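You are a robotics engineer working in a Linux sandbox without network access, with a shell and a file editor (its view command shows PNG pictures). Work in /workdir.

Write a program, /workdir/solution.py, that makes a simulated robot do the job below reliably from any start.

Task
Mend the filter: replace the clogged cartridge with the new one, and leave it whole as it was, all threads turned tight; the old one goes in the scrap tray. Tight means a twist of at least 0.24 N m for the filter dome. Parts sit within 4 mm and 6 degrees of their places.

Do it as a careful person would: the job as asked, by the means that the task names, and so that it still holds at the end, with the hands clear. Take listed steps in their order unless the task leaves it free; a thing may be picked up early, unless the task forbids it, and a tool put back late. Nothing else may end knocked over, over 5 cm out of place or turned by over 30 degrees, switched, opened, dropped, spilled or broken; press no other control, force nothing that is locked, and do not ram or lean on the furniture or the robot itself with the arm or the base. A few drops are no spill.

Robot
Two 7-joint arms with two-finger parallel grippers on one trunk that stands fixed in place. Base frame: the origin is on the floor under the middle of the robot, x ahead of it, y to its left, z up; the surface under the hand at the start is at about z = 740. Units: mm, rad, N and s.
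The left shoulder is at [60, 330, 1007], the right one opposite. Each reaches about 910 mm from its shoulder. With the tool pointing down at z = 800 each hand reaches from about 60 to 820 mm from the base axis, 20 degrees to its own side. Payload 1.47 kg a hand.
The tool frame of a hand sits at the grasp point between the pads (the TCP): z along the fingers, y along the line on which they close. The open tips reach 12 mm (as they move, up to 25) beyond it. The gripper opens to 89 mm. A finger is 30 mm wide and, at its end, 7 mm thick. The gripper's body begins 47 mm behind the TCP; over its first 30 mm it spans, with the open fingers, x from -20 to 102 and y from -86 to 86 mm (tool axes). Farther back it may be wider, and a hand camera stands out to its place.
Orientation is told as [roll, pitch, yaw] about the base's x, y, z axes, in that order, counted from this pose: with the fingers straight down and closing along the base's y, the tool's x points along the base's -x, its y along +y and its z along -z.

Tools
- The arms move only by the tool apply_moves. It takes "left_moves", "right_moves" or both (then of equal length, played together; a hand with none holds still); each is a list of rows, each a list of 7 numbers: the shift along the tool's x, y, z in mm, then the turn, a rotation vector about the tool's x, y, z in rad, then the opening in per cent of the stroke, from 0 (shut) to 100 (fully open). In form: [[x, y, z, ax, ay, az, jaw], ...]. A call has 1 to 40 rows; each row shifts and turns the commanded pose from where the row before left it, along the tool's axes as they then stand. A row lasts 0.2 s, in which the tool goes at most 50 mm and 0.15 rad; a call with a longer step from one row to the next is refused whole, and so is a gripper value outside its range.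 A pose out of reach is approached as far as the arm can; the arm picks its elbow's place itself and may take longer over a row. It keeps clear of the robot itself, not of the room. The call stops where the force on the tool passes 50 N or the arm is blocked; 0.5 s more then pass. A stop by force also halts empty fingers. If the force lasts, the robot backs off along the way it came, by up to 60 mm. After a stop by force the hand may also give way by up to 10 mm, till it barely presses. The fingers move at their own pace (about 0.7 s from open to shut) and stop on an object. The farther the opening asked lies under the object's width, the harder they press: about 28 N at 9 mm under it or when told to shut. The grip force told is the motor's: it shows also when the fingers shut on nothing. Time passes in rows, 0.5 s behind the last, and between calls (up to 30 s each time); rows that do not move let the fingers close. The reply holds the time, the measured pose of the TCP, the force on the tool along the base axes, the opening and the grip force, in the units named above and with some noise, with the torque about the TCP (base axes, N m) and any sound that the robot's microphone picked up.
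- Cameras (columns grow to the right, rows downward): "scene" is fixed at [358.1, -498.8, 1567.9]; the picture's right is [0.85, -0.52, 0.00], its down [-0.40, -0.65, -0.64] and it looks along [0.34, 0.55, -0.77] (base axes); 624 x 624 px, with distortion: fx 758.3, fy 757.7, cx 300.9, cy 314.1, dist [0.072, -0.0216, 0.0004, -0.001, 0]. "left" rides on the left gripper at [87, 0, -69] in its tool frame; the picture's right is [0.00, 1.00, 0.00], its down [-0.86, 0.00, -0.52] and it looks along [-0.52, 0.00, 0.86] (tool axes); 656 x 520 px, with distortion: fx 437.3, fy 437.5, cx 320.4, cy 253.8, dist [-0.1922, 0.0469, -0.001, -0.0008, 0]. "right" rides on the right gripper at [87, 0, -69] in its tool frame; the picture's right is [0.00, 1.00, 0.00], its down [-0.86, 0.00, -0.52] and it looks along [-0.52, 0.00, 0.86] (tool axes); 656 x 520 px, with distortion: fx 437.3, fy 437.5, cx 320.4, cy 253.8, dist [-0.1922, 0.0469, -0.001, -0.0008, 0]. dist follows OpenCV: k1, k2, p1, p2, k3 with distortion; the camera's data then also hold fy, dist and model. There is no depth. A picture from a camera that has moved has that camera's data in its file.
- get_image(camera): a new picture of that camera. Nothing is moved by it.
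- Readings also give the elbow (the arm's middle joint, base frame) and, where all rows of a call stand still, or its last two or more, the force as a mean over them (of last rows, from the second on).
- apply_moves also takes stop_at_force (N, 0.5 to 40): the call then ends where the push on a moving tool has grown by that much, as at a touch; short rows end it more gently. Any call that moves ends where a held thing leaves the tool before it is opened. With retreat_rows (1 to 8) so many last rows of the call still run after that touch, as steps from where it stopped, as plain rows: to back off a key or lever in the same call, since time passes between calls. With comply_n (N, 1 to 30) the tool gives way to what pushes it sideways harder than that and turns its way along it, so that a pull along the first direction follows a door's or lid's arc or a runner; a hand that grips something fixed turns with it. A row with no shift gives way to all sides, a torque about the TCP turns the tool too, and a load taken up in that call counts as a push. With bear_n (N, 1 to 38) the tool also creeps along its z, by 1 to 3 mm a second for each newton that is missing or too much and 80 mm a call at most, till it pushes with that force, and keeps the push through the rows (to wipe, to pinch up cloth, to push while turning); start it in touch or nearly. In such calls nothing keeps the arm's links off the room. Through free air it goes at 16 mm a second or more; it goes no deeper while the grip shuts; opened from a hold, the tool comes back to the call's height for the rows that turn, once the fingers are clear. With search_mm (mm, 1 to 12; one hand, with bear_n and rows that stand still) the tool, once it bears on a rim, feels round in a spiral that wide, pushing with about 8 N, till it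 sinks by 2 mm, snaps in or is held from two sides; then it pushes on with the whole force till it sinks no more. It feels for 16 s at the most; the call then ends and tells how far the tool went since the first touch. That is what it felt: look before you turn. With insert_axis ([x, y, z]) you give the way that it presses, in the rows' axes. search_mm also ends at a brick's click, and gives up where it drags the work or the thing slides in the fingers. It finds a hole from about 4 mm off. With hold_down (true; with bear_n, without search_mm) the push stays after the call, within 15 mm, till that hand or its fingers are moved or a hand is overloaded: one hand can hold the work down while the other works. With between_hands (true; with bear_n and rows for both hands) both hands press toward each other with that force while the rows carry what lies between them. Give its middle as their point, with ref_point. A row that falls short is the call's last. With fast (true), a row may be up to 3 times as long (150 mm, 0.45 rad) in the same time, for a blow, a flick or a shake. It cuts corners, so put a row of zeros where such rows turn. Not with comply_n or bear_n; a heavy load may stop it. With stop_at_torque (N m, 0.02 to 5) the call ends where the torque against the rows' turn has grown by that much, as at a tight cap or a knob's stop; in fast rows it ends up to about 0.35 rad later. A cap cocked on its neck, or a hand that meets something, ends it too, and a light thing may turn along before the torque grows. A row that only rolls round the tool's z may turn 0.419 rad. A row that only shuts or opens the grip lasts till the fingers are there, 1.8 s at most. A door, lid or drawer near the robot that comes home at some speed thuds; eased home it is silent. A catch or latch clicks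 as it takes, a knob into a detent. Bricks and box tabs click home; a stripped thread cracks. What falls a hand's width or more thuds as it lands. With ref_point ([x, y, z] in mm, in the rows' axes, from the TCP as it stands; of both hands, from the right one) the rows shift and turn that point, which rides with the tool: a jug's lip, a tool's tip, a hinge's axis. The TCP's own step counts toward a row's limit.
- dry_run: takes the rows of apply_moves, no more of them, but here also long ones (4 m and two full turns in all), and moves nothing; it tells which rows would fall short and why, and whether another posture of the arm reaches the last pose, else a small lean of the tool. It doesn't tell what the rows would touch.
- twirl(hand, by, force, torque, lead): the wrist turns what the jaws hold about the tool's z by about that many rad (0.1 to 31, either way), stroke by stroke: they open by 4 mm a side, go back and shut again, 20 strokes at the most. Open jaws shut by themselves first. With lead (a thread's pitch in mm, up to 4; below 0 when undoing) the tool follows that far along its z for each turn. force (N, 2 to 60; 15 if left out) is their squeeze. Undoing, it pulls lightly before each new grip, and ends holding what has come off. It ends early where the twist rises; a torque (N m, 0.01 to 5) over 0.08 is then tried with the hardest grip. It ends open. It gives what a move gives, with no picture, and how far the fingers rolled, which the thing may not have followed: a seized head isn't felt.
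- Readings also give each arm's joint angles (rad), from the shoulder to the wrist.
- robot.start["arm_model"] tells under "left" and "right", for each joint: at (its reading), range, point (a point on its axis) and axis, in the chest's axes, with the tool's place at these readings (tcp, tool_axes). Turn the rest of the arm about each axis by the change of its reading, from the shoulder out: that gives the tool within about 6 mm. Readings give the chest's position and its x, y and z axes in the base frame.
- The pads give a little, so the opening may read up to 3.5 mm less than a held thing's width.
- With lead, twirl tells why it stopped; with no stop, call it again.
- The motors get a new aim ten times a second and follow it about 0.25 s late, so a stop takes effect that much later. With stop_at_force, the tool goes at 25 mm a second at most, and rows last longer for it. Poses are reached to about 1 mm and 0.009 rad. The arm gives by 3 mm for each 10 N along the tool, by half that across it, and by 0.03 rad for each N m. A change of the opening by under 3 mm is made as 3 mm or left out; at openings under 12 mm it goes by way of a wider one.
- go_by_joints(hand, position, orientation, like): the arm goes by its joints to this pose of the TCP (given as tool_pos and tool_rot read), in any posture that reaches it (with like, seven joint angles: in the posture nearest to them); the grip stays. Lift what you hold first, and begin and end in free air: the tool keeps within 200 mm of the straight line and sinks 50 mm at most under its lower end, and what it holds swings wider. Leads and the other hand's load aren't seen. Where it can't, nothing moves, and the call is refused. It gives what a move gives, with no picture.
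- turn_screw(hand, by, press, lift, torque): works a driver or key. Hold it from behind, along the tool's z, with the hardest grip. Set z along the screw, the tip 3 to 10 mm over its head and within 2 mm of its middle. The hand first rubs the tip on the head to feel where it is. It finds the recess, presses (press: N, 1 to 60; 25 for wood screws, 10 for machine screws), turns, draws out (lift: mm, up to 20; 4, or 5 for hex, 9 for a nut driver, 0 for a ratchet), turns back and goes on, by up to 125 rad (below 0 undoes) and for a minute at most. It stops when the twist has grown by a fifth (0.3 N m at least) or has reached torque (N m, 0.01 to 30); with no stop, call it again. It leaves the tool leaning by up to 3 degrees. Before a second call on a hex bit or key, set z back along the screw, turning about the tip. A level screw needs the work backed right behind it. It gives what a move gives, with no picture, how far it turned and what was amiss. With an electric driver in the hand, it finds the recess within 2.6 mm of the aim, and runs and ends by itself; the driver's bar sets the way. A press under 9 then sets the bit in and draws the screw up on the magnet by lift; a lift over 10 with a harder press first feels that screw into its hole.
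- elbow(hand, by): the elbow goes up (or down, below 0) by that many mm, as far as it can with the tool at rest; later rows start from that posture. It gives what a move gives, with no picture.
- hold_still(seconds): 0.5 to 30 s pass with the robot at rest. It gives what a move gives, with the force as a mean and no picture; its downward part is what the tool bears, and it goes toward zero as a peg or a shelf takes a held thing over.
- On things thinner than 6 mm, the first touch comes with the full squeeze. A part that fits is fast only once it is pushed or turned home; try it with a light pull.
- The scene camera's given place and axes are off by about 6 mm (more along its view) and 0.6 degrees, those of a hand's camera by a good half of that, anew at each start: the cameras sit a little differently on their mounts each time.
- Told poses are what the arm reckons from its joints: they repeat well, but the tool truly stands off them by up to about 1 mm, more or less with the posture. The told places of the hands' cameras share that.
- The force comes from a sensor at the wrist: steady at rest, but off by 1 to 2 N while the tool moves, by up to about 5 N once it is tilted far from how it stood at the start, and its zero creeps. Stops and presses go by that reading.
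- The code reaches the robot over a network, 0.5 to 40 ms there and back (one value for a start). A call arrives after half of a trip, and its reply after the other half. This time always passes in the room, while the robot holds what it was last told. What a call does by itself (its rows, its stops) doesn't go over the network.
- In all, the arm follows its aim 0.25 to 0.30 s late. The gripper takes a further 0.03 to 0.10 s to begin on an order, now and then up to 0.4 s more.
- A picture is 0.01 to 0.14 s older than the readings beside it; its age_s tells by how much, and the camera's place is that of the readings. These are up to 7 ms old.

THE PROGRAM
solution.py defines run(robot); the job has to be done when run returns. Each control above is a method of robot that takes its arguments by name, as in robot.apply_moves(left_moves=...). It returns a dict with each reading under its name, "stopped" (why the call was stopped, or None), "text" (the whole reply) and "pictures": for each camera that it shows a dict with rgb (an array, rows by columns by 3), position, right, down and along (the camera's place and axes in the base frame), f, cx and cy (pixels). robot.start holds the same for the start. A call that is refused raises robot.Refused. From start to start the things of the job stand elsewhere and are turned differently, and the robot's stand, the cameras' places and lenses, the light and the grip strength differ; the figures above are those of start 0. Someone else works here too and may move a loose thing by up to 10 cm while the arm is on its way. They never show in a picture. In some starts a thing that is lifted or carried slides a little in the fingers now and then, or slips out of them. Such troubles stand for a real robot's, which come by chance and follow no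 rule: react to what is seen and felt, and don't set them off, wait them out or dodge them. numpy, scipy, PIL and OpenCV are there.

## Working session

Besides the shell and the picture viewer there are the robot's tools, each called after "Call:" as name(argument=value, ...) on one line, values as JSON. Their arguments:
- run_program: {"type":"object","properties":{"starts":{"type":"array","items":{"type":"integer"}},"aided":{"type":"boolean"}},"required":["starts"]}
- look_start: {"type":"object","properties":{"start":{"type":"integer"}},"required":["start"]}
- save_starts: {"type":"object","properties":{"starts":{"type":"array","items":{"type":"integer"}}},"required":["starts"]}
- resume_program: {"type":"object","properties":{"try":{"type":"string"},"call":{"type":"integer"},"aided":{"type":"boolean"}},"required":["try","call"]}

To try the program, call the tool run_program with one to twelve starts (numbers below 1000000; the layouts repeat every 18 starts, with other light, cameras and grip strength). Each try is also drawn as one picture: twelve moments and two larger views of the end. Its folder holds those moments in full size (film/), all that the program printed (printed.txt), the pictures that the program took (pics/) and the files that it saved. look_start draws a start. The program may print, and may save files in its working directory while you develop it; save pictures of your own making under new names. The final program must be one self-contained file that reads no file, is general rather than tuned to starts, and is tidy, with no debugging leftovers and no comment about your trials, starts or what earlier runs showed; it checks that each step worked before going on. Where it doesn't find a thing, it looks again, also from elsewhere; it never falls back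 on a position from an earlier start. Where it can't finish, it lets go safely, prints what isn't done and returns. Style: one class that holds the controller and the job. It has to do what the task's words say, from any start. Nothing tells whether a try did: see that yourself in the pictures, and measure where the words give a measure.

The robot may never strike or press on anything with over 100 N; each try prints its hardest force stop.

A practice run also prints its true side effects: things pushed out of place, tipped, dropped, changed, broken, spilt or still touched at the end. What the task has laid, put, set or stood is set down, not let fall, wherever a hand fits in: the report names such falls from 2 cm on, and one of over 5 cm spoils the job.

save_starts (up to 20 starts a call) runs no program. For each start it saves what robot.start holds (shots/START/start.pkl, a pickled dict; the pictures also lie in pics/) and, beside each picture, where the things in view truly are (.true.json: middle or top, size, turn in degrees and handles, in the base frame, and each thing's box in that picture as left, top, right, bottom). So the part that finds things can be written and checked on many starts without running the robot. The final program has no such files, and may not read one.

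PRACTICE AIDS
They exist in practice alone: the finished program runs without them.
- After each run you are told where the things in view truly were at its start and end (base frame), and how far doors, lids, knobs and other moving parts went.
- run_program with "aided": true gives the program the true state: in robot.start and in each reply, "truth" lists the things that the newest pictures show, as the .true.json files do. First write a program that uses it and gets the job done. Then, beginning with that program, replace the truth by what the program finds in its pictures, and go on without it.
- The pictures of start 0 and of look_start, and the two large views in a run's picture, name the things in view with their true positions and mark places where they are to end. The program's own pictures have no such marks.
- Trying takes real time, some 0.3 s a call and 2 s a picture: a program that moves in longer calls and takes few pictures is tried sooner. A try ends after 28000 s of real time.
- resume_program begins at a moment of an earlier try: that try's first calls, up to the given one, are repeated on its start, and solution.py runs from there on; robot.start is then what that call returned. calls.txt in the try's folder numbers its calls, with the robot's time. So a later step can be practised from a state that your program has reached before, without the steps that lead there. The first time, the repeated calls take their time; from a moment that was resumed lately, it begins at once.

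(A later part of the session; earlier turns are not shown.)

```bash
cd /workdir && sed -n 420,910p dev/job.py
```

```text
    def confirm(self, name):
        if not self.sees(name):
            raise RuntimeError(f"the {name} is not where it was")

    def rests(self, name):
        """The ways in which a thing may have come to rest: its tilt, the height of its lowest point, and where."""
        anywhere = self.unknown() < 35
        if name in FLAT:
            return [(0, TABLE, anywhere)]
        base = self.where["base"]
        on_base = depth_of(relief("base", base) == 0) < 30
        tilts = (0, 1.15, 1.57, np.pi) if name == "stopper" else (0, 0.6, 1.25, 1.57) + (1.85, np.pi) * (name not in TWINS)
        rests = [(tilt, *support) for tilt in tilts for support in ((TABLE + 1, anywhere), (TABLE + 23, on_base))]
        if name != "stopper":
            return rests + [(tilt, TABLE + height, span(GRID, base[:3, 3]) < 40)
                            for tilt in (0, 0.3) for height in (24, 36, 48, 75, 100, 125)]
        for pose in (self.where[part] for part in ("cage", *TWINS) if part in self.where):
            ways = [(tilt, 0) for tilt in tilts] + [(0, 16), (0, 6), (0.4, 8)] if tilt_of(pose) < 0.2 else []
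            rests += [(tilt, pose[2, 3] + 101 - depth, span(GRID, pose[:3, 3]) < 25) for tilt, depth in ways]
        return rests

    def candidates(self, views, name, rests, allowed):
        screens = [(other, pose) for other, pose in self.others(name) if name not in COVERS.get(other, ())]
        found = [item for tilt, support, region in rests
                 for item in guesses(views, name, tilt, support, GRID[allowed & region], screens, 6)]
        return [pose for _, pose in sorted(found, key=lambda item: -item[0])[:36]]

    def inspect(self, name):
        """Close views of the thing from several sides."""
        pose = self.where[name]
        point = np.r_[middle_of(name, pose)[:2], max(relief(name, pose).max() + 45, TABLE + 170)]
        outward = unit(np.r_[(point - self.shoulders[self.hand])[:2], 0])
        views = []
        for back, lean, twist in ((60, 0.3, 0.5), (10, 0, 2.7), (10, 0, 1.6), (10, 0, 0.5)):
            swing = lean * np.cross(outward, UP)[:2]
            views.append(self.look_from(point - back * outward + 60 * lean * UP, twist, swing))
        return views

    def calibrate(self, views, name, poses):
        """Fit the camera's place on the hand together with the pose of a standing thing."""
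        for guess in poses[:3]:
            mount = np.eye(4)
            pose, share = fit(views, name, guess, (20, 0.3, 0.002, 0.1 if name in FLAT else 1e-4), mount=mount,
                              reaches=(45, 40, 32, 25, 20, 16, 12, 9, 6, 4, 3, 3))
            if share > 0.5 and np.linalg.norm(mount[:3, 3]) < 25:
                self.mounts[self.hand] = mount
                return [pose]
        return []

    def lookouts(self, name):
        """Sets of wide views to search in: from over the thing's last place, then on a tour of the table."""
        middle = self.where["base"][1, 3] if "base" in self.where else 0
        tour = [np.array([x, middle + y, TABLE]) for y in (0, 280, -280) for x in (420, 600)]
        hints = [self.last_seen[name]] if name in self.last_seen else []
        if not self.surveyed:
            yield self.first_views
        for point in hints + tour:
            self.use(self.hand_for(point), point)
            yield [self.look_from(np.r_[point[:2] - [40, 0], 1020]), self.look("scene")]

    def measure(self, name, rough, rests, hand):
        """Look closely at what may be the thing; if it is, note its pose and give the views."""
        point = middle_of(name, rough)
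        known, low = dict(self.where), self.low.copy()
        try:
            self.update(name, rough)
            self.use(hand or self.hand_for(point), point)
            views = self.inspect(name)
        finally:
            self.where, self.low = known, low
        poses = self.candidates(views, name, rests, span(GRID, point) < 120)
        if self.hand not in self.mounts:
            poses = self.calibrate(views, name, poses)
        pose, score = best_fit(views, name, poses, self.others(name))
        if score < 0.27:
            return None
        pose = self.settled(name, pose)
        refined = track(views, name, pose, self.others(name))
        self.update(name, pose if refined is None else self.settled(name, refined))
        return views

    def locate(self, name, rests=None, hand=None):
        """Search for a thing and measure it from close by; gives the close views, or None if it isn't found."""
        rests = rests or self.rests(name)
        allowed = np.any([self.reaches(one, GRID, 770) for one in SIDES if hand in (one, None)], 0)
        for wide in self.lookouts(name):
            for _ in range(2):
                rough, score = max((best_fit([view], name, self.candidates([view], name, rests, allowed), self.others(name))
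                                    for view in wide), key=lambda item: item[1])
                if score < 0.15:
                    break
                views = self.measure(name, rough, rests, hand)
                if views:
                    return views
                allowed &= span(GRID, carry(rough, MARKS[name][0] * UP)) > 45
        return None

    def check(self, name):
        """Make sure of a thing's place with a close look, and search for it if it isn't there."""
        if name == "stopper" and name not in self.where and "cage" in self.where:
            self.where[name] = self.where["cage"] @ frame(85 * UP)
        if self.covered(name):
            return
        if name in self.where:
            point = middle_of(name, self.where[name])
            self.use(self.hand_for(point), point)
            self.look_from(point + (150 if name in FLAT else 100) * UP)
            if self.sees(name):
                return
            self.last_seen[name] = point
            if name not in FLAT:
                self.forget(name)
        self.locate(name)

    # ---- The state of the filter

    def on_axis(self, name):
        return ({name, "base"} <= set(self.where) and tilt_of(self.where[name]) < 0.35
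                and span(self.where[name][:3, 3], self.where["base"][:3, 3]) < 12)

    def covered(self, name):
        return self.on_axis(name) and any(self.on_axis(cover) or cover in self.lost() for cover in COVERS.get(name, ()))

    def done(self, name):
        """Whether the part is where it belongs; the dome once it has entered its thread."""
        if name not in self.where:
            return False
        pose = self.where[name]
        if name == "old cartridge":
            inside = carry(np.linalg.inv(self.where["tray"]), middle_of(name, pose))
            return bool((np.abs(inside[:2]) < [60, 50]).all() and lowest(name, pose) < TABLE + 10)
        top = THREAD_START + 1.9 if name == "dome" else SEATS[name] + 2.5
        return self.on_axis(name) and tilt_of(pose) < 0.12 and pose[2, 3] < top

    def in_the_way(self, name):
        if name not in self.where or name in self.riders("cage"):
            return False
        return span(middle_of(name, self.where[name]), self.where["base"][:3, 3]) < 70

    # ---- Handling

    def grasps(self, name):
        """Ways to take the part: aim, width, and a cost for the regrips that it leads to and for a shallow hold."""
        ends = [np.eye(4)] + [frame(height_of(name) * UP, turn([np.pi, 0, 0]))] * (name in TWINS)
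        for pose in (self.where[name] @ end for end in ends):
            tilt, heading = tilt_of(pose), np.arctan2(pose[1, 2], pose[0, 2])
            if np.sin(tilt) < 0.08:
                sides = [(yaw, np.pi * (tilt > 1)) for yaw in self.yaws(pose[:3, 3])]
            else:
                sides = [(heading + k * np.pi, tilt if k % 2 else -tilt) for k in range(-3, 4)]
            for yaw, slant in sides:
                for pitch in (-slant, *np.linspace(PITCHES[0], 0.3, 7)):
                    angle = slant + pitch
                    way = 0 if angle == 0 else 1 if 0.85 < abs(angle) < 1.9 else 2 if 2.3 < angle < 2.9 else None
                    if way is None or not PITCHES[0] <= pitch < 0.8 or way == 2 and name in TWINS:
                        continue
                    height, width = GRIPS[name][way]
                    aim = aim_of(frame(carry(pose, height * UP), turn(yaw * UP) @ turn([0, pitch, 0]) @ DOWN), yaw)
                    tips = carry(pose_of(aim), hand_outline(width))[:, 2].min()
                    back = max(0, lowest(name, pose) + 2 - tips) / np.cos(pitch)
                    regrips = (way > 0) + (not PITCHES[0] < angle < PITCHES[1])
                    yield backed(aim, back), width, 60 * regrips + back + 20 * max(0, min(angle, 1.4) - 1.15)

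    def reach_for(self, name, aim, width):
        """Bring the open fingers round the part, checking on the way that it is still there."""
        local = carry(np.linalg.inv(self.where[name]), aim[:3])
        for stage in (backed(aim, 45), aim):
            if stage is aim:
                self.gaps[self.hand] = min(OPEN, width + 20)
                if self.feel_to(self.leaned(np.r_[carry(self.where[name], local), aim[3:]]), force=6, step=8) > 6:
                    raise RuntimeError(f"the fingers met something on the way to the {name}")
            else:
                self.travel(stage)
            self.look()
            if self.on_axis(name):
                self.sees("base")
            if not self.sees(name) and stage is not aim:
                raise RuntimeError(f"the {name} is not where it was")
        self.trim(np.zeros(3), carry(self.where[name], local))

    def grasp(self, name):
        """Take hold of the part; gives its pose in the tool's frame and its width."""
        aims, widths, costs = zip(*self.grasps(name))
        terrain = self.terrain(without=name)
        clashes = [max(0, -self.headroom([aim], hand_outline(width + 20), terrain)[0])
                   for aim, width in zip(aims, widths)]
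        best = self.choose(aims, np.add(costs, 4 * np.array(clashes)))
        self.reach_for(name, aims[best], widths[best])
        self.set_gap(0)
        if abs(self.reading("finger_gap") - widths[best]) > 5:
            raise RuntimeError(f"the fingers missed the {name}")
        if name in TWINS and pitch_in(np.linalg.inv(self.tool()) @ self.where[name]) < -0.8:
            self.where[name] = self.where[name] @ frame(height_of(name) * UP, turn([np.pi, 0, 0]))
        grip = np.linalg.inv(self.tool()) @ self.where[name]
        axis = unit(grip[:3, 2] * [1, 0, 1])
        return frame(grip[:3, 3] * [1, 0, 1], np.transpose([np.cross([0, 1, 0], axis), [0, 1, 0], axis])), widths[best]

    def unscrew(self):
        for _ in range(4):
            stop = self.command("twirl", hand=self.hand, by=-25.0, force=20, torque=0.8, lead=-THREAD_PITCH)
            if "come off" in stop:
                return
        raise RuntimeError("the dome does not come off its thread")

    def check_grip(self):
        """Measure the held part's pose in the hand, in case it has slid or turned; gives True if it is seen."""
        self.look()
        name, tool = self.held, self.tool()
        if not self.sees(name):
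            poses = [frame(-slid * UP) @ tool @ frame([0, 0, 0], turn([0, angle, 0])) @ self.grip
                     for slid in range(0, 43, 6) for angle in np.arange(-0.9, 0.91, 0.15)]
            rough, score = best_fit([self.view], name, poses, self.others(name))
            pose = track([self.view], name, rough, self.others(name)) if score else None
            if pose is None:
                return False
            self.update(name, pose)
        self.grip = np.linalg.inv(tool) @ self.where[name]
        return True

    def held_well(self):
        """Whether the part hangs straight and deep enough in the fingers to be put in its place."""
        if self.held == "stopper":
            return can_stand(self.grip)
        return abs(pitch_in(self.grip)) < 0.25 and self.grip[2, 3] < height_of(self.held) + 14

    def note_drop(self):
        """Forget the part that fell. If it was the cage, the fingers may have caught the stopper in it."""
        caught = "stopper" in self.riders(self.held) and abs(self.reading("finger_gap") - 27) < 4
        self.update(self.held, self.tool() @ self.grip)
        self.forget(self.held)
        self.held = None
        self.robot.hold_still(seconds=4)
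        if caught:
            self.look()
            poses = [self.tool() @ frame(depth * UP, DOWN) for depth in (18, 27, 36, 45)]
            pose, score = best_fit([self.view], "stopper", poses, [])
            self.held, self.width = "stopper", 27
            self.grip = np.linalg.inv(self.tool()) @ (pose if score > 0.3 else poses[2])
            self.update("stopper", self.tool() @ self.grip)

    def fetch(self, name, hand="left"):
        """Pick the part up; gives True if this hand now holds it fit for use. If not, it is parked for a new grip."""
        point = middle_of(name, self.where[name])
        self.use(self.hand_for(point, hand), point)
        threaded = name == "dome" and self.done(name)
        self.tight = False
        grip, width = self.grasp(name)
        if threaded:
            self.unscrew()
        self.held, self.grip, self.width = name, grip, width
        if self.feel_to(shifted(self.aim, 12 * UP), force=7, step=4) > 4:
            self.held = None
            raise RuntimeError(f"the {name} is stuck")
        self.travel(shifted(self.aim, 10 * UP), step=14)
        self.check_grip()
        if self.hand != hand or not self.held_well():
            self.park(hand)
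        return self.held is not None

    def placing(self, point, yaw):
        """The aim that stands the held part on the point, or lays it there if it is held the wrong way up."""
        swing = swing_to(DOWN @ self.grip[:3, 2])
        if not can_stand(self.grip):
            swing -= unit(swing) * np.pi / 2
        rotation = turn(yaw * UP) @ turn(-swing) @ DOWN
        part = frame([0, 0, 0], rotation) @ self.grip
        return aim_of(frame(point - np.r_[middle_of(self.held, part)[:2], lowest(self.held, part)], rotation), yaw)

    def bring(self, points, costs):
        """Carry the held part to over the best of the points, and give that point."""
        options = [(point, yaw, cost) for point, cost in zip(points, costs) for yaw in self.yaws(point)]
        aims = [self.placing(point, yaw) for point, yaw, _ in options]
        clashes = -np.minimum(self.headroom(aims, hand_outline(self.width + 20), self.terrain()), 0)
        best = self.choose(aims, [cost + 4 * clash for (_, _, cost), clash in zip(options, clashes)])
        self.travel(aims[best])
        return options[best][0]

    def set_down(self, point):
        goal = self.leaned(self.placing(point, self.aim[5]))
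        self.move(np.r_[goal[:2], self.aim[2], goal[3:]])
        for force in (3, 4):
            self.feel_to(shifted(goal, -8 * UP), force)
            if carry(self.tool(), self.outline())[:, 2].min() < point[2] + 6:
                return self.release()
        self.votes[0, span(GRID, point) < 30] += 100
        raise RuntimeError(f"something is in the way under the {self.held}")

    def back_off(self):
        self.set_gap(max(self.gaps[self.hand], self.reading("finger_gap") + 20))
        self.move(self.leaned(backed(self.aim, 45)), step=15)
        self.set_gap(OPEN)

    def release(self):
        """Let go, back off and see that the part stays."""
        name = self.held
        self.update(name, self.settled(name, self.tool() @ self.grip))
        self.held = None
        self.back_off()
        self.look()
        self.doubted += [one for one in (name, *self.riders(name)) if not self.sees(one)]

    def park(self, next_hand="left"):
        """Set the held part on a free spot of the table that the next hand to take it can reach."""
        room = depth_of(self.terrain() <= TABLE)
        here = carry(self.tool(), self.grip[:3, 3])
        cost = 0.1 * span(GRID, here) + 1.5 * np.maximum(0, 100 - room) + 0.5 * np.maximum(0, 380 - GRID[..., 0])
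        for hand in (self.hand, next_hand):
            cost += 500 * ~self.reaches(hand, GRID, 610)
        points, costs = [], []
        for _ in range(4):
            cell = np.unravel_index(np.argmin(cost), cost.shape)
            points.append(np.r_[GRID[cell], TABLE])
            costs.append(cost[cell])
            cost[span(GRID, points[-1]) < 80] = np.inf
        point = self.bring(points, costs)
        self.check_grip()
        self.set_down(point)

    # ---- The steps of the job

    def survey(self):
        """Find the tray, the filter and the new cartridge; the first two also serve to calibrate the hands' cameras."""
        if not self.first_views:
            self.first_views = [self.view_of(*item) for item in self.robot.start["pictures"].items()]
            self.chart(self.first_views)
        for name, hand, support in (("tray", "right", TABLE), ("dome", "left", SEATS["dome"]), ("base", "left", TABLE),
                                    ("new cartridge", "left", TABLE + 4)):
            if name in self.where:
                continue
            views = self.locate(name, [(0, support, self.unknown() < 90)], hand)
            if views is None:
                raise RuntimeError(f"the {name} is not to be seen")
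            self.chart(views)
            if name == "dome":
                axis = self.where[name][:3, 3]
                self.last_seen["base"] = axis
                poses = self.candidates(views, "base", [(0, TABLE, True)], span(GRID, axis) < 6)
                pose, score = best_fit(views, "base", poses, self.others("base"))
                if score > 0.27:
                    self.update("base", pose)
        self.low |= span(GRID, self.where["new cartridge"][:3, 3]) < 75
        for name in ("old cartridge", "cage", "stopper"):
            self.where[name] = frame(np.r_[self.where["dome"][:2, 3], SEATS[name]])
        self.surveyed = True

    def clear_away(self, name):
        if self.fetch(name):
            self.park()

    def scrap(self, name):
        if self.fetch(name, "right"):
            self.bring([carry(self.where["tray"], 4 * UP)], [0])
            self.check_grip()
            self.confirm("tray")
            self.set_down(carry(self.where["tray"], 4 * UP))

    def mount(self, name):
        """Fetch the part and lower it over each of its rims, trying a little aside where it catches."""
        if not self.fetch(name):
            return
        rims = RIMS[name]
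        self.bring([carry(self.where[rims[0][0]], rims[0][1] * UP)], [0])
        if not (self.check_grip() and self.held_well()):
            raise RuntimeError(f"the {name} has moved in the fingers")
        self.confirm("base")
        if rims[0][0] != "base":
            self.sees(rims[0][0])
        points = [carry(self.where[owner], height * UP) for owner, height in rims]
        for rim, bottom in zip(points, [point[2] + 5 for point in points[1:]] + [SEATS[name] - 4]):
            for nudge in NUDGES:
                above = rim + np.r_[nudge, 6]
                if self.feel_to(self.leaned(self.placing(above, self.aim[5])), force=5, step=6) > 4:
                    raise RuntimeError(f"the {name} met something on its way in")
                self.trim(self.grip[:3, 3], above)
                self.feel_to(shifted(self.aim, (bottom - above[2]) * UP))
                if carry(self.tool(), self.grip[:3, 3])[2] < rim[2] - 1.8:
                    break
            else:
                raise RuntimeError(f"the {name} does not go in")
        self.release()

    def twist(self):
        return self.reading("ft_torque")[2]

    def run_down(self):
        """Screw the dome down in long strokes; gives True once it meets its seat."""
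        idle, yaw = self.reading("wrist_force")[2], self.aim[5]
        stroke = np.array([0, 0, -4 * THREAD_PITCH / (2 * np.pi), 0, 0, -4])
        for _ in range(6):
            self.set_gap(0)
            seated = self.move(self.aim + stroke, angle=0.1, stop_at_torque=0.12)
            blocked = self.reading("wrist_force")[2] - idle > 6
            self.set_gap(KNOB_WIDTH + 16)
            self.move(np.r_[self.aim[:5], yaw])
            if seated or blocked:
                break
        return seated

    def nip_up(self):
        """Turn on in small steps till the twist is enough or grows no more; gives the highest twist."""
        idle, twists = self.twist(), [0, 0, 0]
        self.set_gap(0)
        while twists[-1] < TWIST and len(twists) < 20 and (twists[-1] < 0.1 or twists[-1] > twists[-3] + 0.01):
            self.move(self.aim - [0, 0, 0, 0, 0, 0.04])
            twists.append(self.twist() - idle)
        return max(twists)

    def tighten(self):
        knob = carry(self.where["dome"], KNOB_HEIGHT * UP)
        self.use("left", knob)
        self.reach_for("dome", np.r_[knob, 0, 0, self.yaw_at(knob, 4.6)], KNOB_WIDTH)
        twist = self.nip_up() if self.run_down() else 0
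        self.update("dome", frame(self.tool()[:3, 3] - KNOB_HEIGHT * UP))
        self.back_off()
        self.look()
        self.sees("base")
        self.confirm("dome")
        self.tight = twist > 0.28 and self.where["dome"][2, 3] < SEATS["dome"] + 2
        if not self.tight:
            raise RuntimeError("the dome is not screwed tight")

    def next_step(self):
        """The step that the state of things calls for, with its arguments; None when the job is done."""
        if not self.surveyed:
            return self.survey,
        if self.doubted:
            return self.check, self.doubted.pop(0)
        order = list(SEATS)
        due = next((name for name in order if not self.done(name)), None)
        if due is None:
            return None if self.tight else (self.tighten,)
        for name in reversed(order[order.index(due) + 1:]):
            if self.in_the_way(name):
                return self.clear_away, name
        if due not in self.where:
            self.failures += 2
            return self.check, due
        return self.scrap if due == "old cartridge" else self.mount, due

    def recover(self):
        """Empty the hand, take it up, and have all things that may have moved looked at again."""
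        for _ in range(3):
            try:
                if self.held:
                    self.move(self.leaned(shifted(self.aim, 10 * UP)))
                    self.park()
            except (RuntimeError, self.robot.Refused) as problem:
                print("Could not set the part aside:", problem)
        if self.held:
            self.feel_to(np.r_[self.aim[:2], TABLE, self.aim[3:]])
            self.release()
        if self.gaps[self.hand] < OPEN:
            self.back_off()
        if self.surveyed:
            scrapping = ["old cartridge", "tray"] * (not self.done("old cartridge"))
            self.doubted = ["base", "dome", "cage", "stopper", "new cartridge", *scrapping]

    def withdraw(self):
        for self.hand in SIDES:
            if self.aim[2] < 1000 or self.hand == "left":
                rest = np.array([430, self.aim[1] + 60 * SIDES[self.hand], 1050])
                self.travel(np.r_[rest, 0, 0, self.yaw_at(rest, 0.8)])

    def work(self):
        troubled = False
        for _ in range(150):
            try:
                if troubled:
                    self.recover()
                    troubled = False
                step = self.next_step() if self.failures < 14 else None
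                if step is None:
                    break
                step[0](*step[1:])
            except (RuntimeError, self.robot.Refused) as problem:
                print("Trouble:", problem)
                self.failures += 1
                troubled = self.failures < 17
        try:
            self.withdraw()
        except (RuntimeError, self.robot.Refused) as problem:
            print("Could not withdraw:", problem)
        undone = [f"the {name} is not in its place" for name in SEATS if not self.done(name)]
        undone += ["the dome is not tight"] * (not self.tight)
        print("Not done: " + "; ".join(undone) if undone else "The filter is mended.")


def run(robot):
    FilterMender(robot).work()
```

```bash
cd /workdir && cat dev/vis.py
```

```text
from functools import lru_cache

import cv2
import numpy as np
from scipy.spatial.transform import Rotation

TABLE = 740.0
UP = np.array([0.0, 0.0, 1.0])
BLUE, BROWN, RED, PALE, LATTICE, PLEATS, WOOD, ANY = range(8)


def cartridge(paper):
    return [(0, 8, 7.2, 20.6, BLUE), (8, 92, 7, 20.4, paper), (92, 100.2, 7.3, 20.8, BLUE)]


# Every thing is a stack of pieces: (bottom, top, bore, radius, look), in mm from its foot.
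# A piece with three more numbers is a rounded rectangle: (middle x, half x, half y) of its core.
SHAPES = {
    "dome": [(0, 18, 32.2, 35.8, BLUE), (18, 122, 0, 35.4, ANY), (122, 126.6, 0, 35.7, BLUE),
             (126.6, 152.6, 0, 18.4, BLUE)],
    "cage": [(0, 6, 22, 25.3, PALE), (6, 92.1, 0, 25.1, LATTICE), (92.1, 101.3, 7.6, 25.4, PALE),
             *[(z, z + 2.4, 22, 25.4, PALE) for z in (26.9, 48.9, 70.9)]],
    "stopper": [(0, 16, 0, 6.3, BLUE), (16, 27.7, 0, 13.5, BLUE)],
    "old cartridge": cartridge(BROWN),
    "new cartridge": cartridge(PLEATS),
    "base": [(0, 22.7, 0, 28, PALE, 27.3, 54, 26.6), (24, 37.4, 27.1, 31.8, PALE), (24, 46.5, 0, 5.4, PALE)],
    "tray": [(0, 39, 0, 14, RED, 0, 61, 51)],
}
SPOUT = (0, 141, 0, 8, ANY, 117, 33, 0)
TWINS = {"old cartridge": "new cartridge", "new cartridge": "old cartridge"}
FLAT = ("base", "tray")
# A height on each thing's axis, and the look that a picture must show there.
MARKS = {"dome": (130, BLUE), "cage": (50, LATTICE), "stopper": (20, BLUE), "old cartridge": (96, BLUE),
         "new cartridge": (96, BLUE), "base": (24, PALE), "tray": (40, RED)}


def unit(vectors):
    return vectors / (np.linalg.norm(vectors, axis=-1, keepdims=True) + 1e-9)


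def ramp(values, zero, one):
    return np.clip((values - zero) / (one - zero), 0, 1)


def turn(vector):
    return Rotation.from_rotvec(vector).as_matrix()


def frame(origin, rotation=np.eye(3)):
    pose = np.eye(4)
    pose[:3, :3], pose[:3, 3] = rotation, origin
    return pose


def carry(pose, points):
    return points @ pose[:3, :3].T + pose[:3, 3]


def tilt_of(pose):
    return np.arccos(np.clip(pose[2, 2], -1, 1))


def height_of(name):
    return max(piece[1] for piece in SHAPES[name])


def middle_of(name, pose):
    return carry(pose, UP * height_of(name) / 2)


def lowest(name, pose):
    """The height of the lowest point of a round thing."""
    tilt = tilt_of(pose)
    return pose[2, 3] + min(z * np.cos(tilt) - piece[3] * np.sin(tilt) for piece in SHAPES[name] for z in piece[:2])


def project(view, points):
    """Pixels of points of the base frame."""
    local = (points - view["camera"][:3, 3]) @ view["camera"][:3, :3]
    depth = np.maximum(local[..., 2], 1.0)
    x, y = local[..., 0] / depth, local[..., 1] / depth
    k1, k2, p1, p2, k3 = view["dist"]
    r2 = np.minimum(x * x + y * y, 2.0)
    gain = 1 + r2 * (k1 + r2 * (k2 + r2 * k3))
    bent = np.stack([x * gain + 2 * p1 * x * y + p2 * (r2 + 2 * x * x),
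                     y * gain + 2 * p2 * x * y + p1 * (r2 + 2 * y * y)], -1)
    return bent * view["focal"] + view["centre"]


def sample(image, pixels):
    """Interpolated values at pixels; zero outside the picture."""
    flat = pixels.reshape(-1, 2).astype(np.float32)
    padded = np.resize(flat, (len(flat) // 512 + 1, 512, 2))
    values = cv2.remap(image, padded, None, cv2.INTER_LINEAR)
    return values.reshape(-1, *image.shape[2:])[:len(flat)].reshape(*pixels.shape[:-1], *image.shape[2:])


def chroma(rgb):
    """Red over blue and red over green, as logarithms: nearly free of the brightness."""
    logs = np.log(cv2.GaussianBlur(rgb.astype(np.float32), (0, 0), 1.2) + 6)
    return logs[..., :1] - logs[..., [2, 1]]


def make_view(picture, mount, wood, tool=None, gap=0.0):
    """A picture with its corrected camera and a map for every look; wood is the table's chroma."""
    rgb = picture["rgb"].astype(np.float32)
    told = frame(picture["position"], np.transpose([picture[k] for k in ("right", "down", "along")]))
    view = {"told": told, "camera": told @ mount, "dist": picture["dist"],
            "focal": np.array([picture["f"], picture["fy"]]), "centre": np.array([picture["cx"], picture["cy"]])}
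    warmth, redness = np.moveaxis(chroma(rgb) - wood, -1, 0)
    light = cv2.GaussianBlur(rgb.mean(2), (0, 0), 1.0)
    blue, red = ramp(warmth, -0.35, -0.55), ramp(redness, 0.55, 0.75)
    brown = ramp(redness, 0.1, 0.2) * (1 - red)
    shade = np.log(np.percentile(light, 70) / (light + 1)).clip(0, 0.8)
    pale = ramp(warmth - 0.2 * shade, -0.08, -0.16) * (1 - blue)
    lattice = ramp(np.sqrt(np.abs(cv2.cornerMinEigenVal(np.log(light + 20), 21))), 0.02, 0.05) * (1 - blue)
    pleats = (1 - blue) * (1 - brown) * (1 - red)
    table = pleats * (1 - pale) * ramp(light, 35, 55)
    view["looks"] = np.float32([blue, brown, red, pale, lattice, pleats, table])
    view["colour"] = np.dstack([cv2.GaussianBlur(rgb, (0, 0), 0.7), warmth]).astype(np.float32)
    view["clear"] = np.pad(np.ones((rgb.shape[0] - 8, rgb.shape[1] - 8), np.float32), 4)
    for side in (-1, 1) if tool is not None else ():
        corners = [(x, side * (gap / 2 + y), z) for x in (-17, 17)
                   for y, z in ((-1, tip_of(gap) + 1), (10, tip_of(gap) + 1), (-1, -50), (45, -50))]
        pixels = project(view, carry(tool, np.array(corners)))
        cv2.fillConvexPoly(view["clear"], cv2.convexHull(pixels.round().astype(np.int32)), 0)
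    return view


def tip_of(gap):
    """How far the fingertips reach beyond the TCP at this opening."""
    return 25 - 13 * (gap / 89) ** 2.3


def girth(piece, count):
    """Points round a piece at height zero and the outward directions there."""
    angles = (np.arange(count) + 0.5) * 2 * np.pi / count
    out = np.c_[np.cos(angles), np.sin(angles), np.zeros(count)]
    if len(piece) == 5:
        return piece[3] * out, out
    middle, half = np.array([piece[5], 0, 0]), np.array([*piece[6:], 0])
    rays = out * (half + piece[3]) * 1.2
    core = np.clip(rays, -half, half)
    out = unit(rays - core)
    return middle + core + piece[3] * out, out


@lru_cache(None)
def edge_table(name):
    """Points that may show as edges; per row: place, outward, end (-1, 1, 0 on a wall), bare, tint, bore.

    The tint is 1 on blue pieces, -1 on red ones and 0 on others."""
    rows = []
    for piece in SHAPES[name]:
        bottom, top, bore, radius, look = piece[:5]
        points, out = girth(piece, 48 if len(piece) == 5 else 96)
        step, tint = 1 if radius > 10 else 3, (look == BLUE) - (look == RED)
        for z, end in ((bottom, -1), (top, 1)):
            covers = [other[4] for other in SHAPES[name]
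                      if len(piece) == 5 and other[0] < z + end < other[1] and other[3] > radius - 3]
            bare = not covers
            if look in (BLUE, PALE, RED) and look not in covers:
                rows += [(*p + z * UP, *o, end, bare, tint, 0) for p, o in zip(points[::step], out[::step])]
            if bore and bare:
                rows += [(*bore * o + z * UP, *-o, end, 1, 0, 1) for o in out[::1 if bore > 10 else 2]]
        if len(piece) == 5 and look != ANY:
            rows += [(*p + z * UP, *o, 0, 0, tint, 0)
                     for z in np.arange(bottom + 2, top - 1, 3.0) for p, o in zip(points, out)]
    return np.array(rows, float)


def hidden(points, eye, name, pose):
    """Which points the thing hides from the eye."""
    inverse = np.linalg.inv(pose)
    start = carry(inverse, points)
    ray = carry(inverse, eye) - start + 1e-6
    result = np.zeros(len(points), bool)
    for bottom, top, bore, radius, *_ in (piece for piece in SHAPES[name] if len(piece) == 5):
        ends = np.sort((np.array([[bottom + 0.3], [top - 0.3]]) - start[:, 2]) / ray[:, 2], 0).clip(0, 1)
        nearest = np.clip(-(start * ray)[:, :2].sum(1) / (ray[:, :2] ** 2).sum(1), *ends)
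        spans = np.linalg.norm(start[:, :2] + np.vstack([ends, nearest])[..., None] * ray[:, :2], axis=-1)
        result |= (ends[1] > ends[0]) & (spans[2] < radius - 0.6) & (spans.max(0) > bore + 0.6)
    return result


def edges_in_view(view, name, pose, others):
    """For each edge point in view: its place on the thing, its pixel, the outward normal and its tint."""
    table = edge_table(name)
    points, out, (end, bare, tint, bore) = table[:, :3], table[:, 3:6], table[:, 6:].T
    eye = view["camera"][:3, 3]
    sight = carry(np.linalg.inv(pose), eye) - points
    facing = (unit(sight[:, :2]) * out[:, :2]).sum(1)
    wall, face = facing > 0, end * unit(sight)[:, 2] > np.where(bare > 0, 0, 0.5)
    rim = np.where(bare > 0, wall != face, wall & ~face)
    keep = np.where(end == 0, np.abs(facing) < 0.066, np.where(bore > 0, face, rim))
    if name in FLAT:
        keep = (keep | face & (tint == 0)) & (end > 0)
    points, out, end, tint, wall = (column[keep] for column in (points, out, end, tint, wall))
    along = np.where(end[:, None] == 0, UP, np.cross(UP, out))
    inward = np.where((wall & (end != 0))[:, None], -end[:, None] * UP, -out)
    world = carry(pose, points)
    pixels = project(view, world)
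    normal = unit(project(view, carry(pose, points + along)) - pixels)[:, ::-1] * [1, -1]
    normal *= -np.sign((normal * (project(view, carry(pose, points + inward)) - pixels)).sum(1))[:, None]
    seen = sample(view["clear"], pixels) > 0.9
    for other, place in [(name, pose), *others]:
        seen &= ~hidden(world, eye, other, place)
    return points[seen], pixels[seen], normal[seen], tint[seen]


def slide(views, name, pose, others, span):
    """The shifts of the pose, within span (x, y, z), that lay its edges on the most contrast; the best three."""
    shifts = np.stack(np.meshgrid(*[np.arange(-half, half + 0.1, 1.5) for half in span]), -1).reshape(-1, 3)
    votes = np.zeros(len(shifts))
    for view in views:
        points, _, normal, tint = edges_in_view(view, name, pose, others)
        if len(points) > 12:
            pixels = project(view, carry(pose, points) + shifts[:, None])
            inside, outside = (sample(view["colour"], pixels + step * normal) for step in (-3, 3))
            contrast = np.linalg.norm((inside - outside)[..., :3], axis=-1) / (inside[..., :3].mean(-1) + 40)
            votes += (ramp(contrast, 0.05, 0.25) * np.where(tint, ramp(tint * inside[..., 3], -0.1, -0.3), 1)).sum(1)
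    chosen = []
    for _ in range(3 if votes.any() else 0):
        chosen.append(shifts[np.argmax(votes)])
        votes[np.linalg.norm(shifts - chosen[-1], axis=1) < 3] = 0
    return [frame(shift) @ pose for shift in chosen]


def match_edges(view, name, pose, others, reach):
    """For each edge point in view: its place on the thing, the normal, the edge found and its strength."""
    points, pixels, normal, tint = edges_in_view(view, name, pose, others)
    if len(points) < 12:
        return np.zeros((0, 3)), np.zeros((0, 2)), np.zeros((0, 2)), np.zeros(0)
    tangent = normal[:, ::-1] * [1, -1]
    steps = np.arange(-reach - 3, reach + 4)
    line = pixels[:, None] + steps[:, None] * normal[:, None]
    profile = sum(sample(view["colour"], line + shift * tangent[:, None]) for shift in (-1.5, 0, 1.5)) / 3
    slope = np.linalg.norm(profile[:, 3:-1, :3] - profile[:, 1:-3, :3], axis=2)
    strength = (slope / (profile[:, 2:-2, :3].mean(2) + 40))[:, 1:-1]
    tint = tint[:, None]
    inside, outside = tint * profile[:, 1:-5, 3], tint * profile[:, 5:-1, 3]
    border = np.maximum(ramp(outside - inside, 0.0, 0.15), 0.7 * ramp(outside, -0.45, -0.6))
    border = np.where(tint > 0, border, ramp(outside, -0.5, -0.3))
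    strength *= np.where(tint, border * ramp(inside, -0.1, -0.3), 1)
    strength *= (slope[:, 1:-1] >= slope[:, :-2]) & (slope[:, 1:-1] >= slope[:, 2:])
    best = np.argmax(np.sqrt(strength) * (1 - 0.5 * (steps[3:-3] / reach) ** 2), 1)
    index = np.arange(len(points))
    before, peak, after = (slope[index, best + k] for k in range(3))
    offset = steps[3:-3][best] + np.clip((after - before) / (2 * (2 * peak - before - after) + 1e-6), -0.5, 0.5)
    return points, normal, pixels + offset[:, None] * normal, ramp(strength[index, best], 0.03, 0.12)


def fit(views, name, pose, spread, others=(), mount=None, reaches=(12, 9, 6, 4, 3, 3)):
    """Pull the thing's edges onto those of the pictures; gives the pose and the share of edges that agree.

    spread is how far the pose may go: across (mm), up (mm), tilt (rad), turn (rad).
    With mount, the camera's place on the hand is fitted too, and that array is updated."""
    middle = middle_of(name, pose)
    scale = np.r_[np.repeat(spread, [2, 1, 2, 1]), [] if mount is None else [4, 4, 6, 0.007, 0.007, 0.007]]

    def placed(state):
        value = state * scale
        if mount is not None:
            mount[:] = frame(value[6:9], turn(value[9:]))
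            for view in views:
                view["camera"] = view["told"] @ mount
        return frame(middle + value[:3], turn(value[3:6])) @ frame(-middle) @ pose

    def misses(state):
        place = placed(state)
        return np.concatenate([((project(view, carry(place, points)) - found) * normal).sum(1)
                               for view, (points, normal, found, _) in zip(views, matches)])

    state = np.zeros(len(scale))
    for reach in reaches:
        matches = [match_edges(view, name, placed(state), others, reach) for view in views]
        strength = np.concatenate([match[3] for match in matches])
        if not len(strength):
            return pose, 0.0
        slopes = np.transpose([(misses(state + 1e-3 * step) - misses(state)) / 1e-3 for step in np.eye(len(state))])
        for softness in (reach / 2, reach / 4):
            miss = misses(state)
            weighted = slopes.T * strength / (1 + (miss / softness) ** 2) / 2.0 ** 2
            state -= np.linalg.solve(weighted @ slopes + np.eye(len(state)), weighted @ miss + state)
    return placed(state), np.mean(strength * np.exp(-misses(state) ** 2))


@lru_cache(None)
def patch_table(name):
    """Points with a look to expect; per row: place, facing, look, wanted. Round things turn x to the eye."""
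    pieces = SHAPES[name]
    if name in FLAT:
        return np.array([(*p + pieces[0][1] * UP + step * o, *UP, pieces[0][4], step < 0)
                         for p, o in zip(*girth(pieces[0], 20)) for step in (-9, 9)], float)
    rows = []
    for bottom, top, bore, radius, look in pieces[:3 if name == "cage" else None]:
        if look == ANY:
            continue
        narrow = radius < 0.7 * max(piece[3] for piece in pieces)
        shy = UP * narrow * (1 if bottom else -1)
        for z in np.linspace(bottom, top, 2 * min(3, int((top - bottom) // 14) + 1) * (look != PALE) + 1)[1::2]:
            outs = [np.array([np.cos(a), np.sin(a), 0]) for a in (-0.7, 0, 0.7)]
            rows += [(*radius * o + z * UP, *o + shy, look, 1) for o in outs]
            if look not in (PLEATS, LATTICE) and not narrow:
                rows += [(0, side * (radius + 6), z, 0, 0, 0, look, 0) for side in (-1, 1)]
        for z, end in ((bottom, -1), (top, 1)):
            if z in (0, height_of(name)):
                rows += [(0, 0, z + end * 8, 0.5, 0, 0, look, 0)] * (look == BLUE and narrow)
                rows += [(*0.8 * radius * o + z * UP, *end * UP, look, 1)
                         for o in girth((0,) * 5, 6)[1] if bore < radius / 2]
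                rows += [(-radius - 6, 0, z, *end * UP, look, 0), (radius + 6, 0, z, *-end * UP, look, 0)] * (not narrow)
    return np.array(rows, float)


def likeness(view, name, origins, rotations):
    """How well the colours of the picture agree with the thing in each of many poses (0 to 1)."""
    table = patch_table(name)
    sight = unit(view["camera"][:3, 3] - origins - rotations[:, :, 2] * height_of(name) / 2)
    if name not in FLAT:
        side = unit(np.cross(rotations[:, :, 2], sight))
        rotations = np.stack([np.cross(side, rotations[:, :, 2]), side, rotations[:, :, 2]], -1)
    pixels = project(view, origins[:, None] + table[:, :3] @ rotations.transpose(0, 2, 1))
    facing = np.einsum("nij,ni->nj", rotations, sight) @ table[:, 3:6].T
    weight = np.where(table[:, 3:6].any(1), facing.clip(0, 1), 0.5)
    agree = np.zeros(weight.shape)
    for look in set(table[:, 6]):
        agree[:, table[:, 6] == look] = sample(view["looks"][int(look)], pixels[:, table[:, 6] == look])
    agree = 0.4 + sample(view["clear"], pixels) * (np.where(table[:, 7] > 0, agree, 1 - agree) - 0.4)
    shares = [(weight * agree)[:, rows].sum(1) / (weight[:, rows].sum(1) + 1e-6)
              for rows in (table[:, 7] == 0, table[:, 7] > 0)]
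    return shares[1] * (0.4 + 0.6 * shares[0])


def guesses(views, name, tilt, support, places, others, count):
    """The likeliest poses with this tilt on a support of this height, over the given places; with their likeness."""
    mark, look = MARKS[name]
    rise = -lowest(name, frame([0, 0, 0], turn([0, tilt, 0])))
    seeds = np.c_[places, np.full(len(places), support + rise + mark * np.cos(tilt))]
    level = tilt in (0, np.pi)
    marked = np.zeros(len(seeds))
    for view in views:
        shown = view["clear"] if level and name != "tray" else cv2.blur(view["looks"][look], (9, 9))
        visible = sample(shown, project(view, seeds)) > 0.5
        for other, place in others if name not in FLAT else ():
            visible[visible] = ~hidden(seeds[visible], view["camera"][:3, 3], other, place)
        marked += visible
    seeds = seeds[marked >= len(views) / 2]
    headings = 1 if level and name not in FLAT else 16 if name == "stopper" else 36
    found = []
    for heading in np.arange(headings if len(seeds) else 0) * 2 * np.pi / headings:
        rotation = turn(heading * UP) @ turn([0, tilt, 0])
        origins = seeds - mark * rotation[:, 2]
        scores = np.mean([likeness(view, name, origins, np.tile(rotation, (len(seeds), 1, 1))) for view in views], 0)
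        found += [(scores[k], frame(origins[k], rotation)) for k in np.argsort(-scores)[:60] if scores[k] > 0.4]
    chosen, ends = [], []
    for score, pose in sorted(found, key=lambda item: -item[0]):
        these = carry(pose, np.array([[0, 0, 0], [60, 0, 0] if name in FLAT else [0, 0, height_of(name)]]))
        if len(chosen) < count and all(np.abs(these - those).max() > 11 for those in ends):
            chosen.append((score, pose))
            ends.append(these)
    return chosen


def agreement(views, name, pose):
    """The thing's likeness in this pose; zero if it would lie in the table."""
    like = np.mean([likeness(view, name, pose[None, :3, 3], pose[None, :3, :3]) for view in views])
    return like * ramp(lowest(name, pose), TABLE - 16, TABLE - 4)


def best_fit(views, name, poses, others):
    """Fit each of the poses; gives the best with its score (0 to 1). What looks more like its twin scores nothing."""
    best = (None, 0.0)
    for guess in poses:
        pose, share = fit(views, name, guess, (8, 0.5, 0.002, 0.15) if name in FLAT else (8, 6, 0.2, 0.2), others)
        own, twin = (agreement(views, kind, pose) for kind in (name, TWINS.get(name, name)))
        best = max(best, (pose, share * own * (own >= twin)), key=lambda item: item[1])
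    return best


def track(views, name, pose, others):
    """The pose near the expected one that fits best, or None. Height and tilt change only on clear evidence."""
    across = [pose, *slide(views, name, pose, others, (10.5, 10.5, 0))]
    tries = [(guess, (4, 0.2, 0.001, 0.08 if name in FLAT or tilt_of(pose) > 0.5 else 0.001), 0.1) for guess in across]
    if name not in FLAT:
        around = [pose, *slide(views, name, pose, others, (6, 6, 9))]
        tries += [(guess, (4, 4, tilt, tilt), bonus) for guess in around for tilt, bonus in ((0.001, 0.04), (0.1, 0))]
    fits = [(*fit(views, name, guess, spread, others, reaches=(7, 5, 4, 3, 3)), bonus)
            for guess, spread, bonus in tries]
    pose, share, _ = max(fits, key=lambda item: item[1] + item[2])
    colours = agreement(views, name, pose)
    needed = max(0.42, 0.95 - colours) if name in FLAT else 0.42 if colours > 0.2 else 0.5 if name == "cage" else 0.6
    return pose if share > needed else None
```

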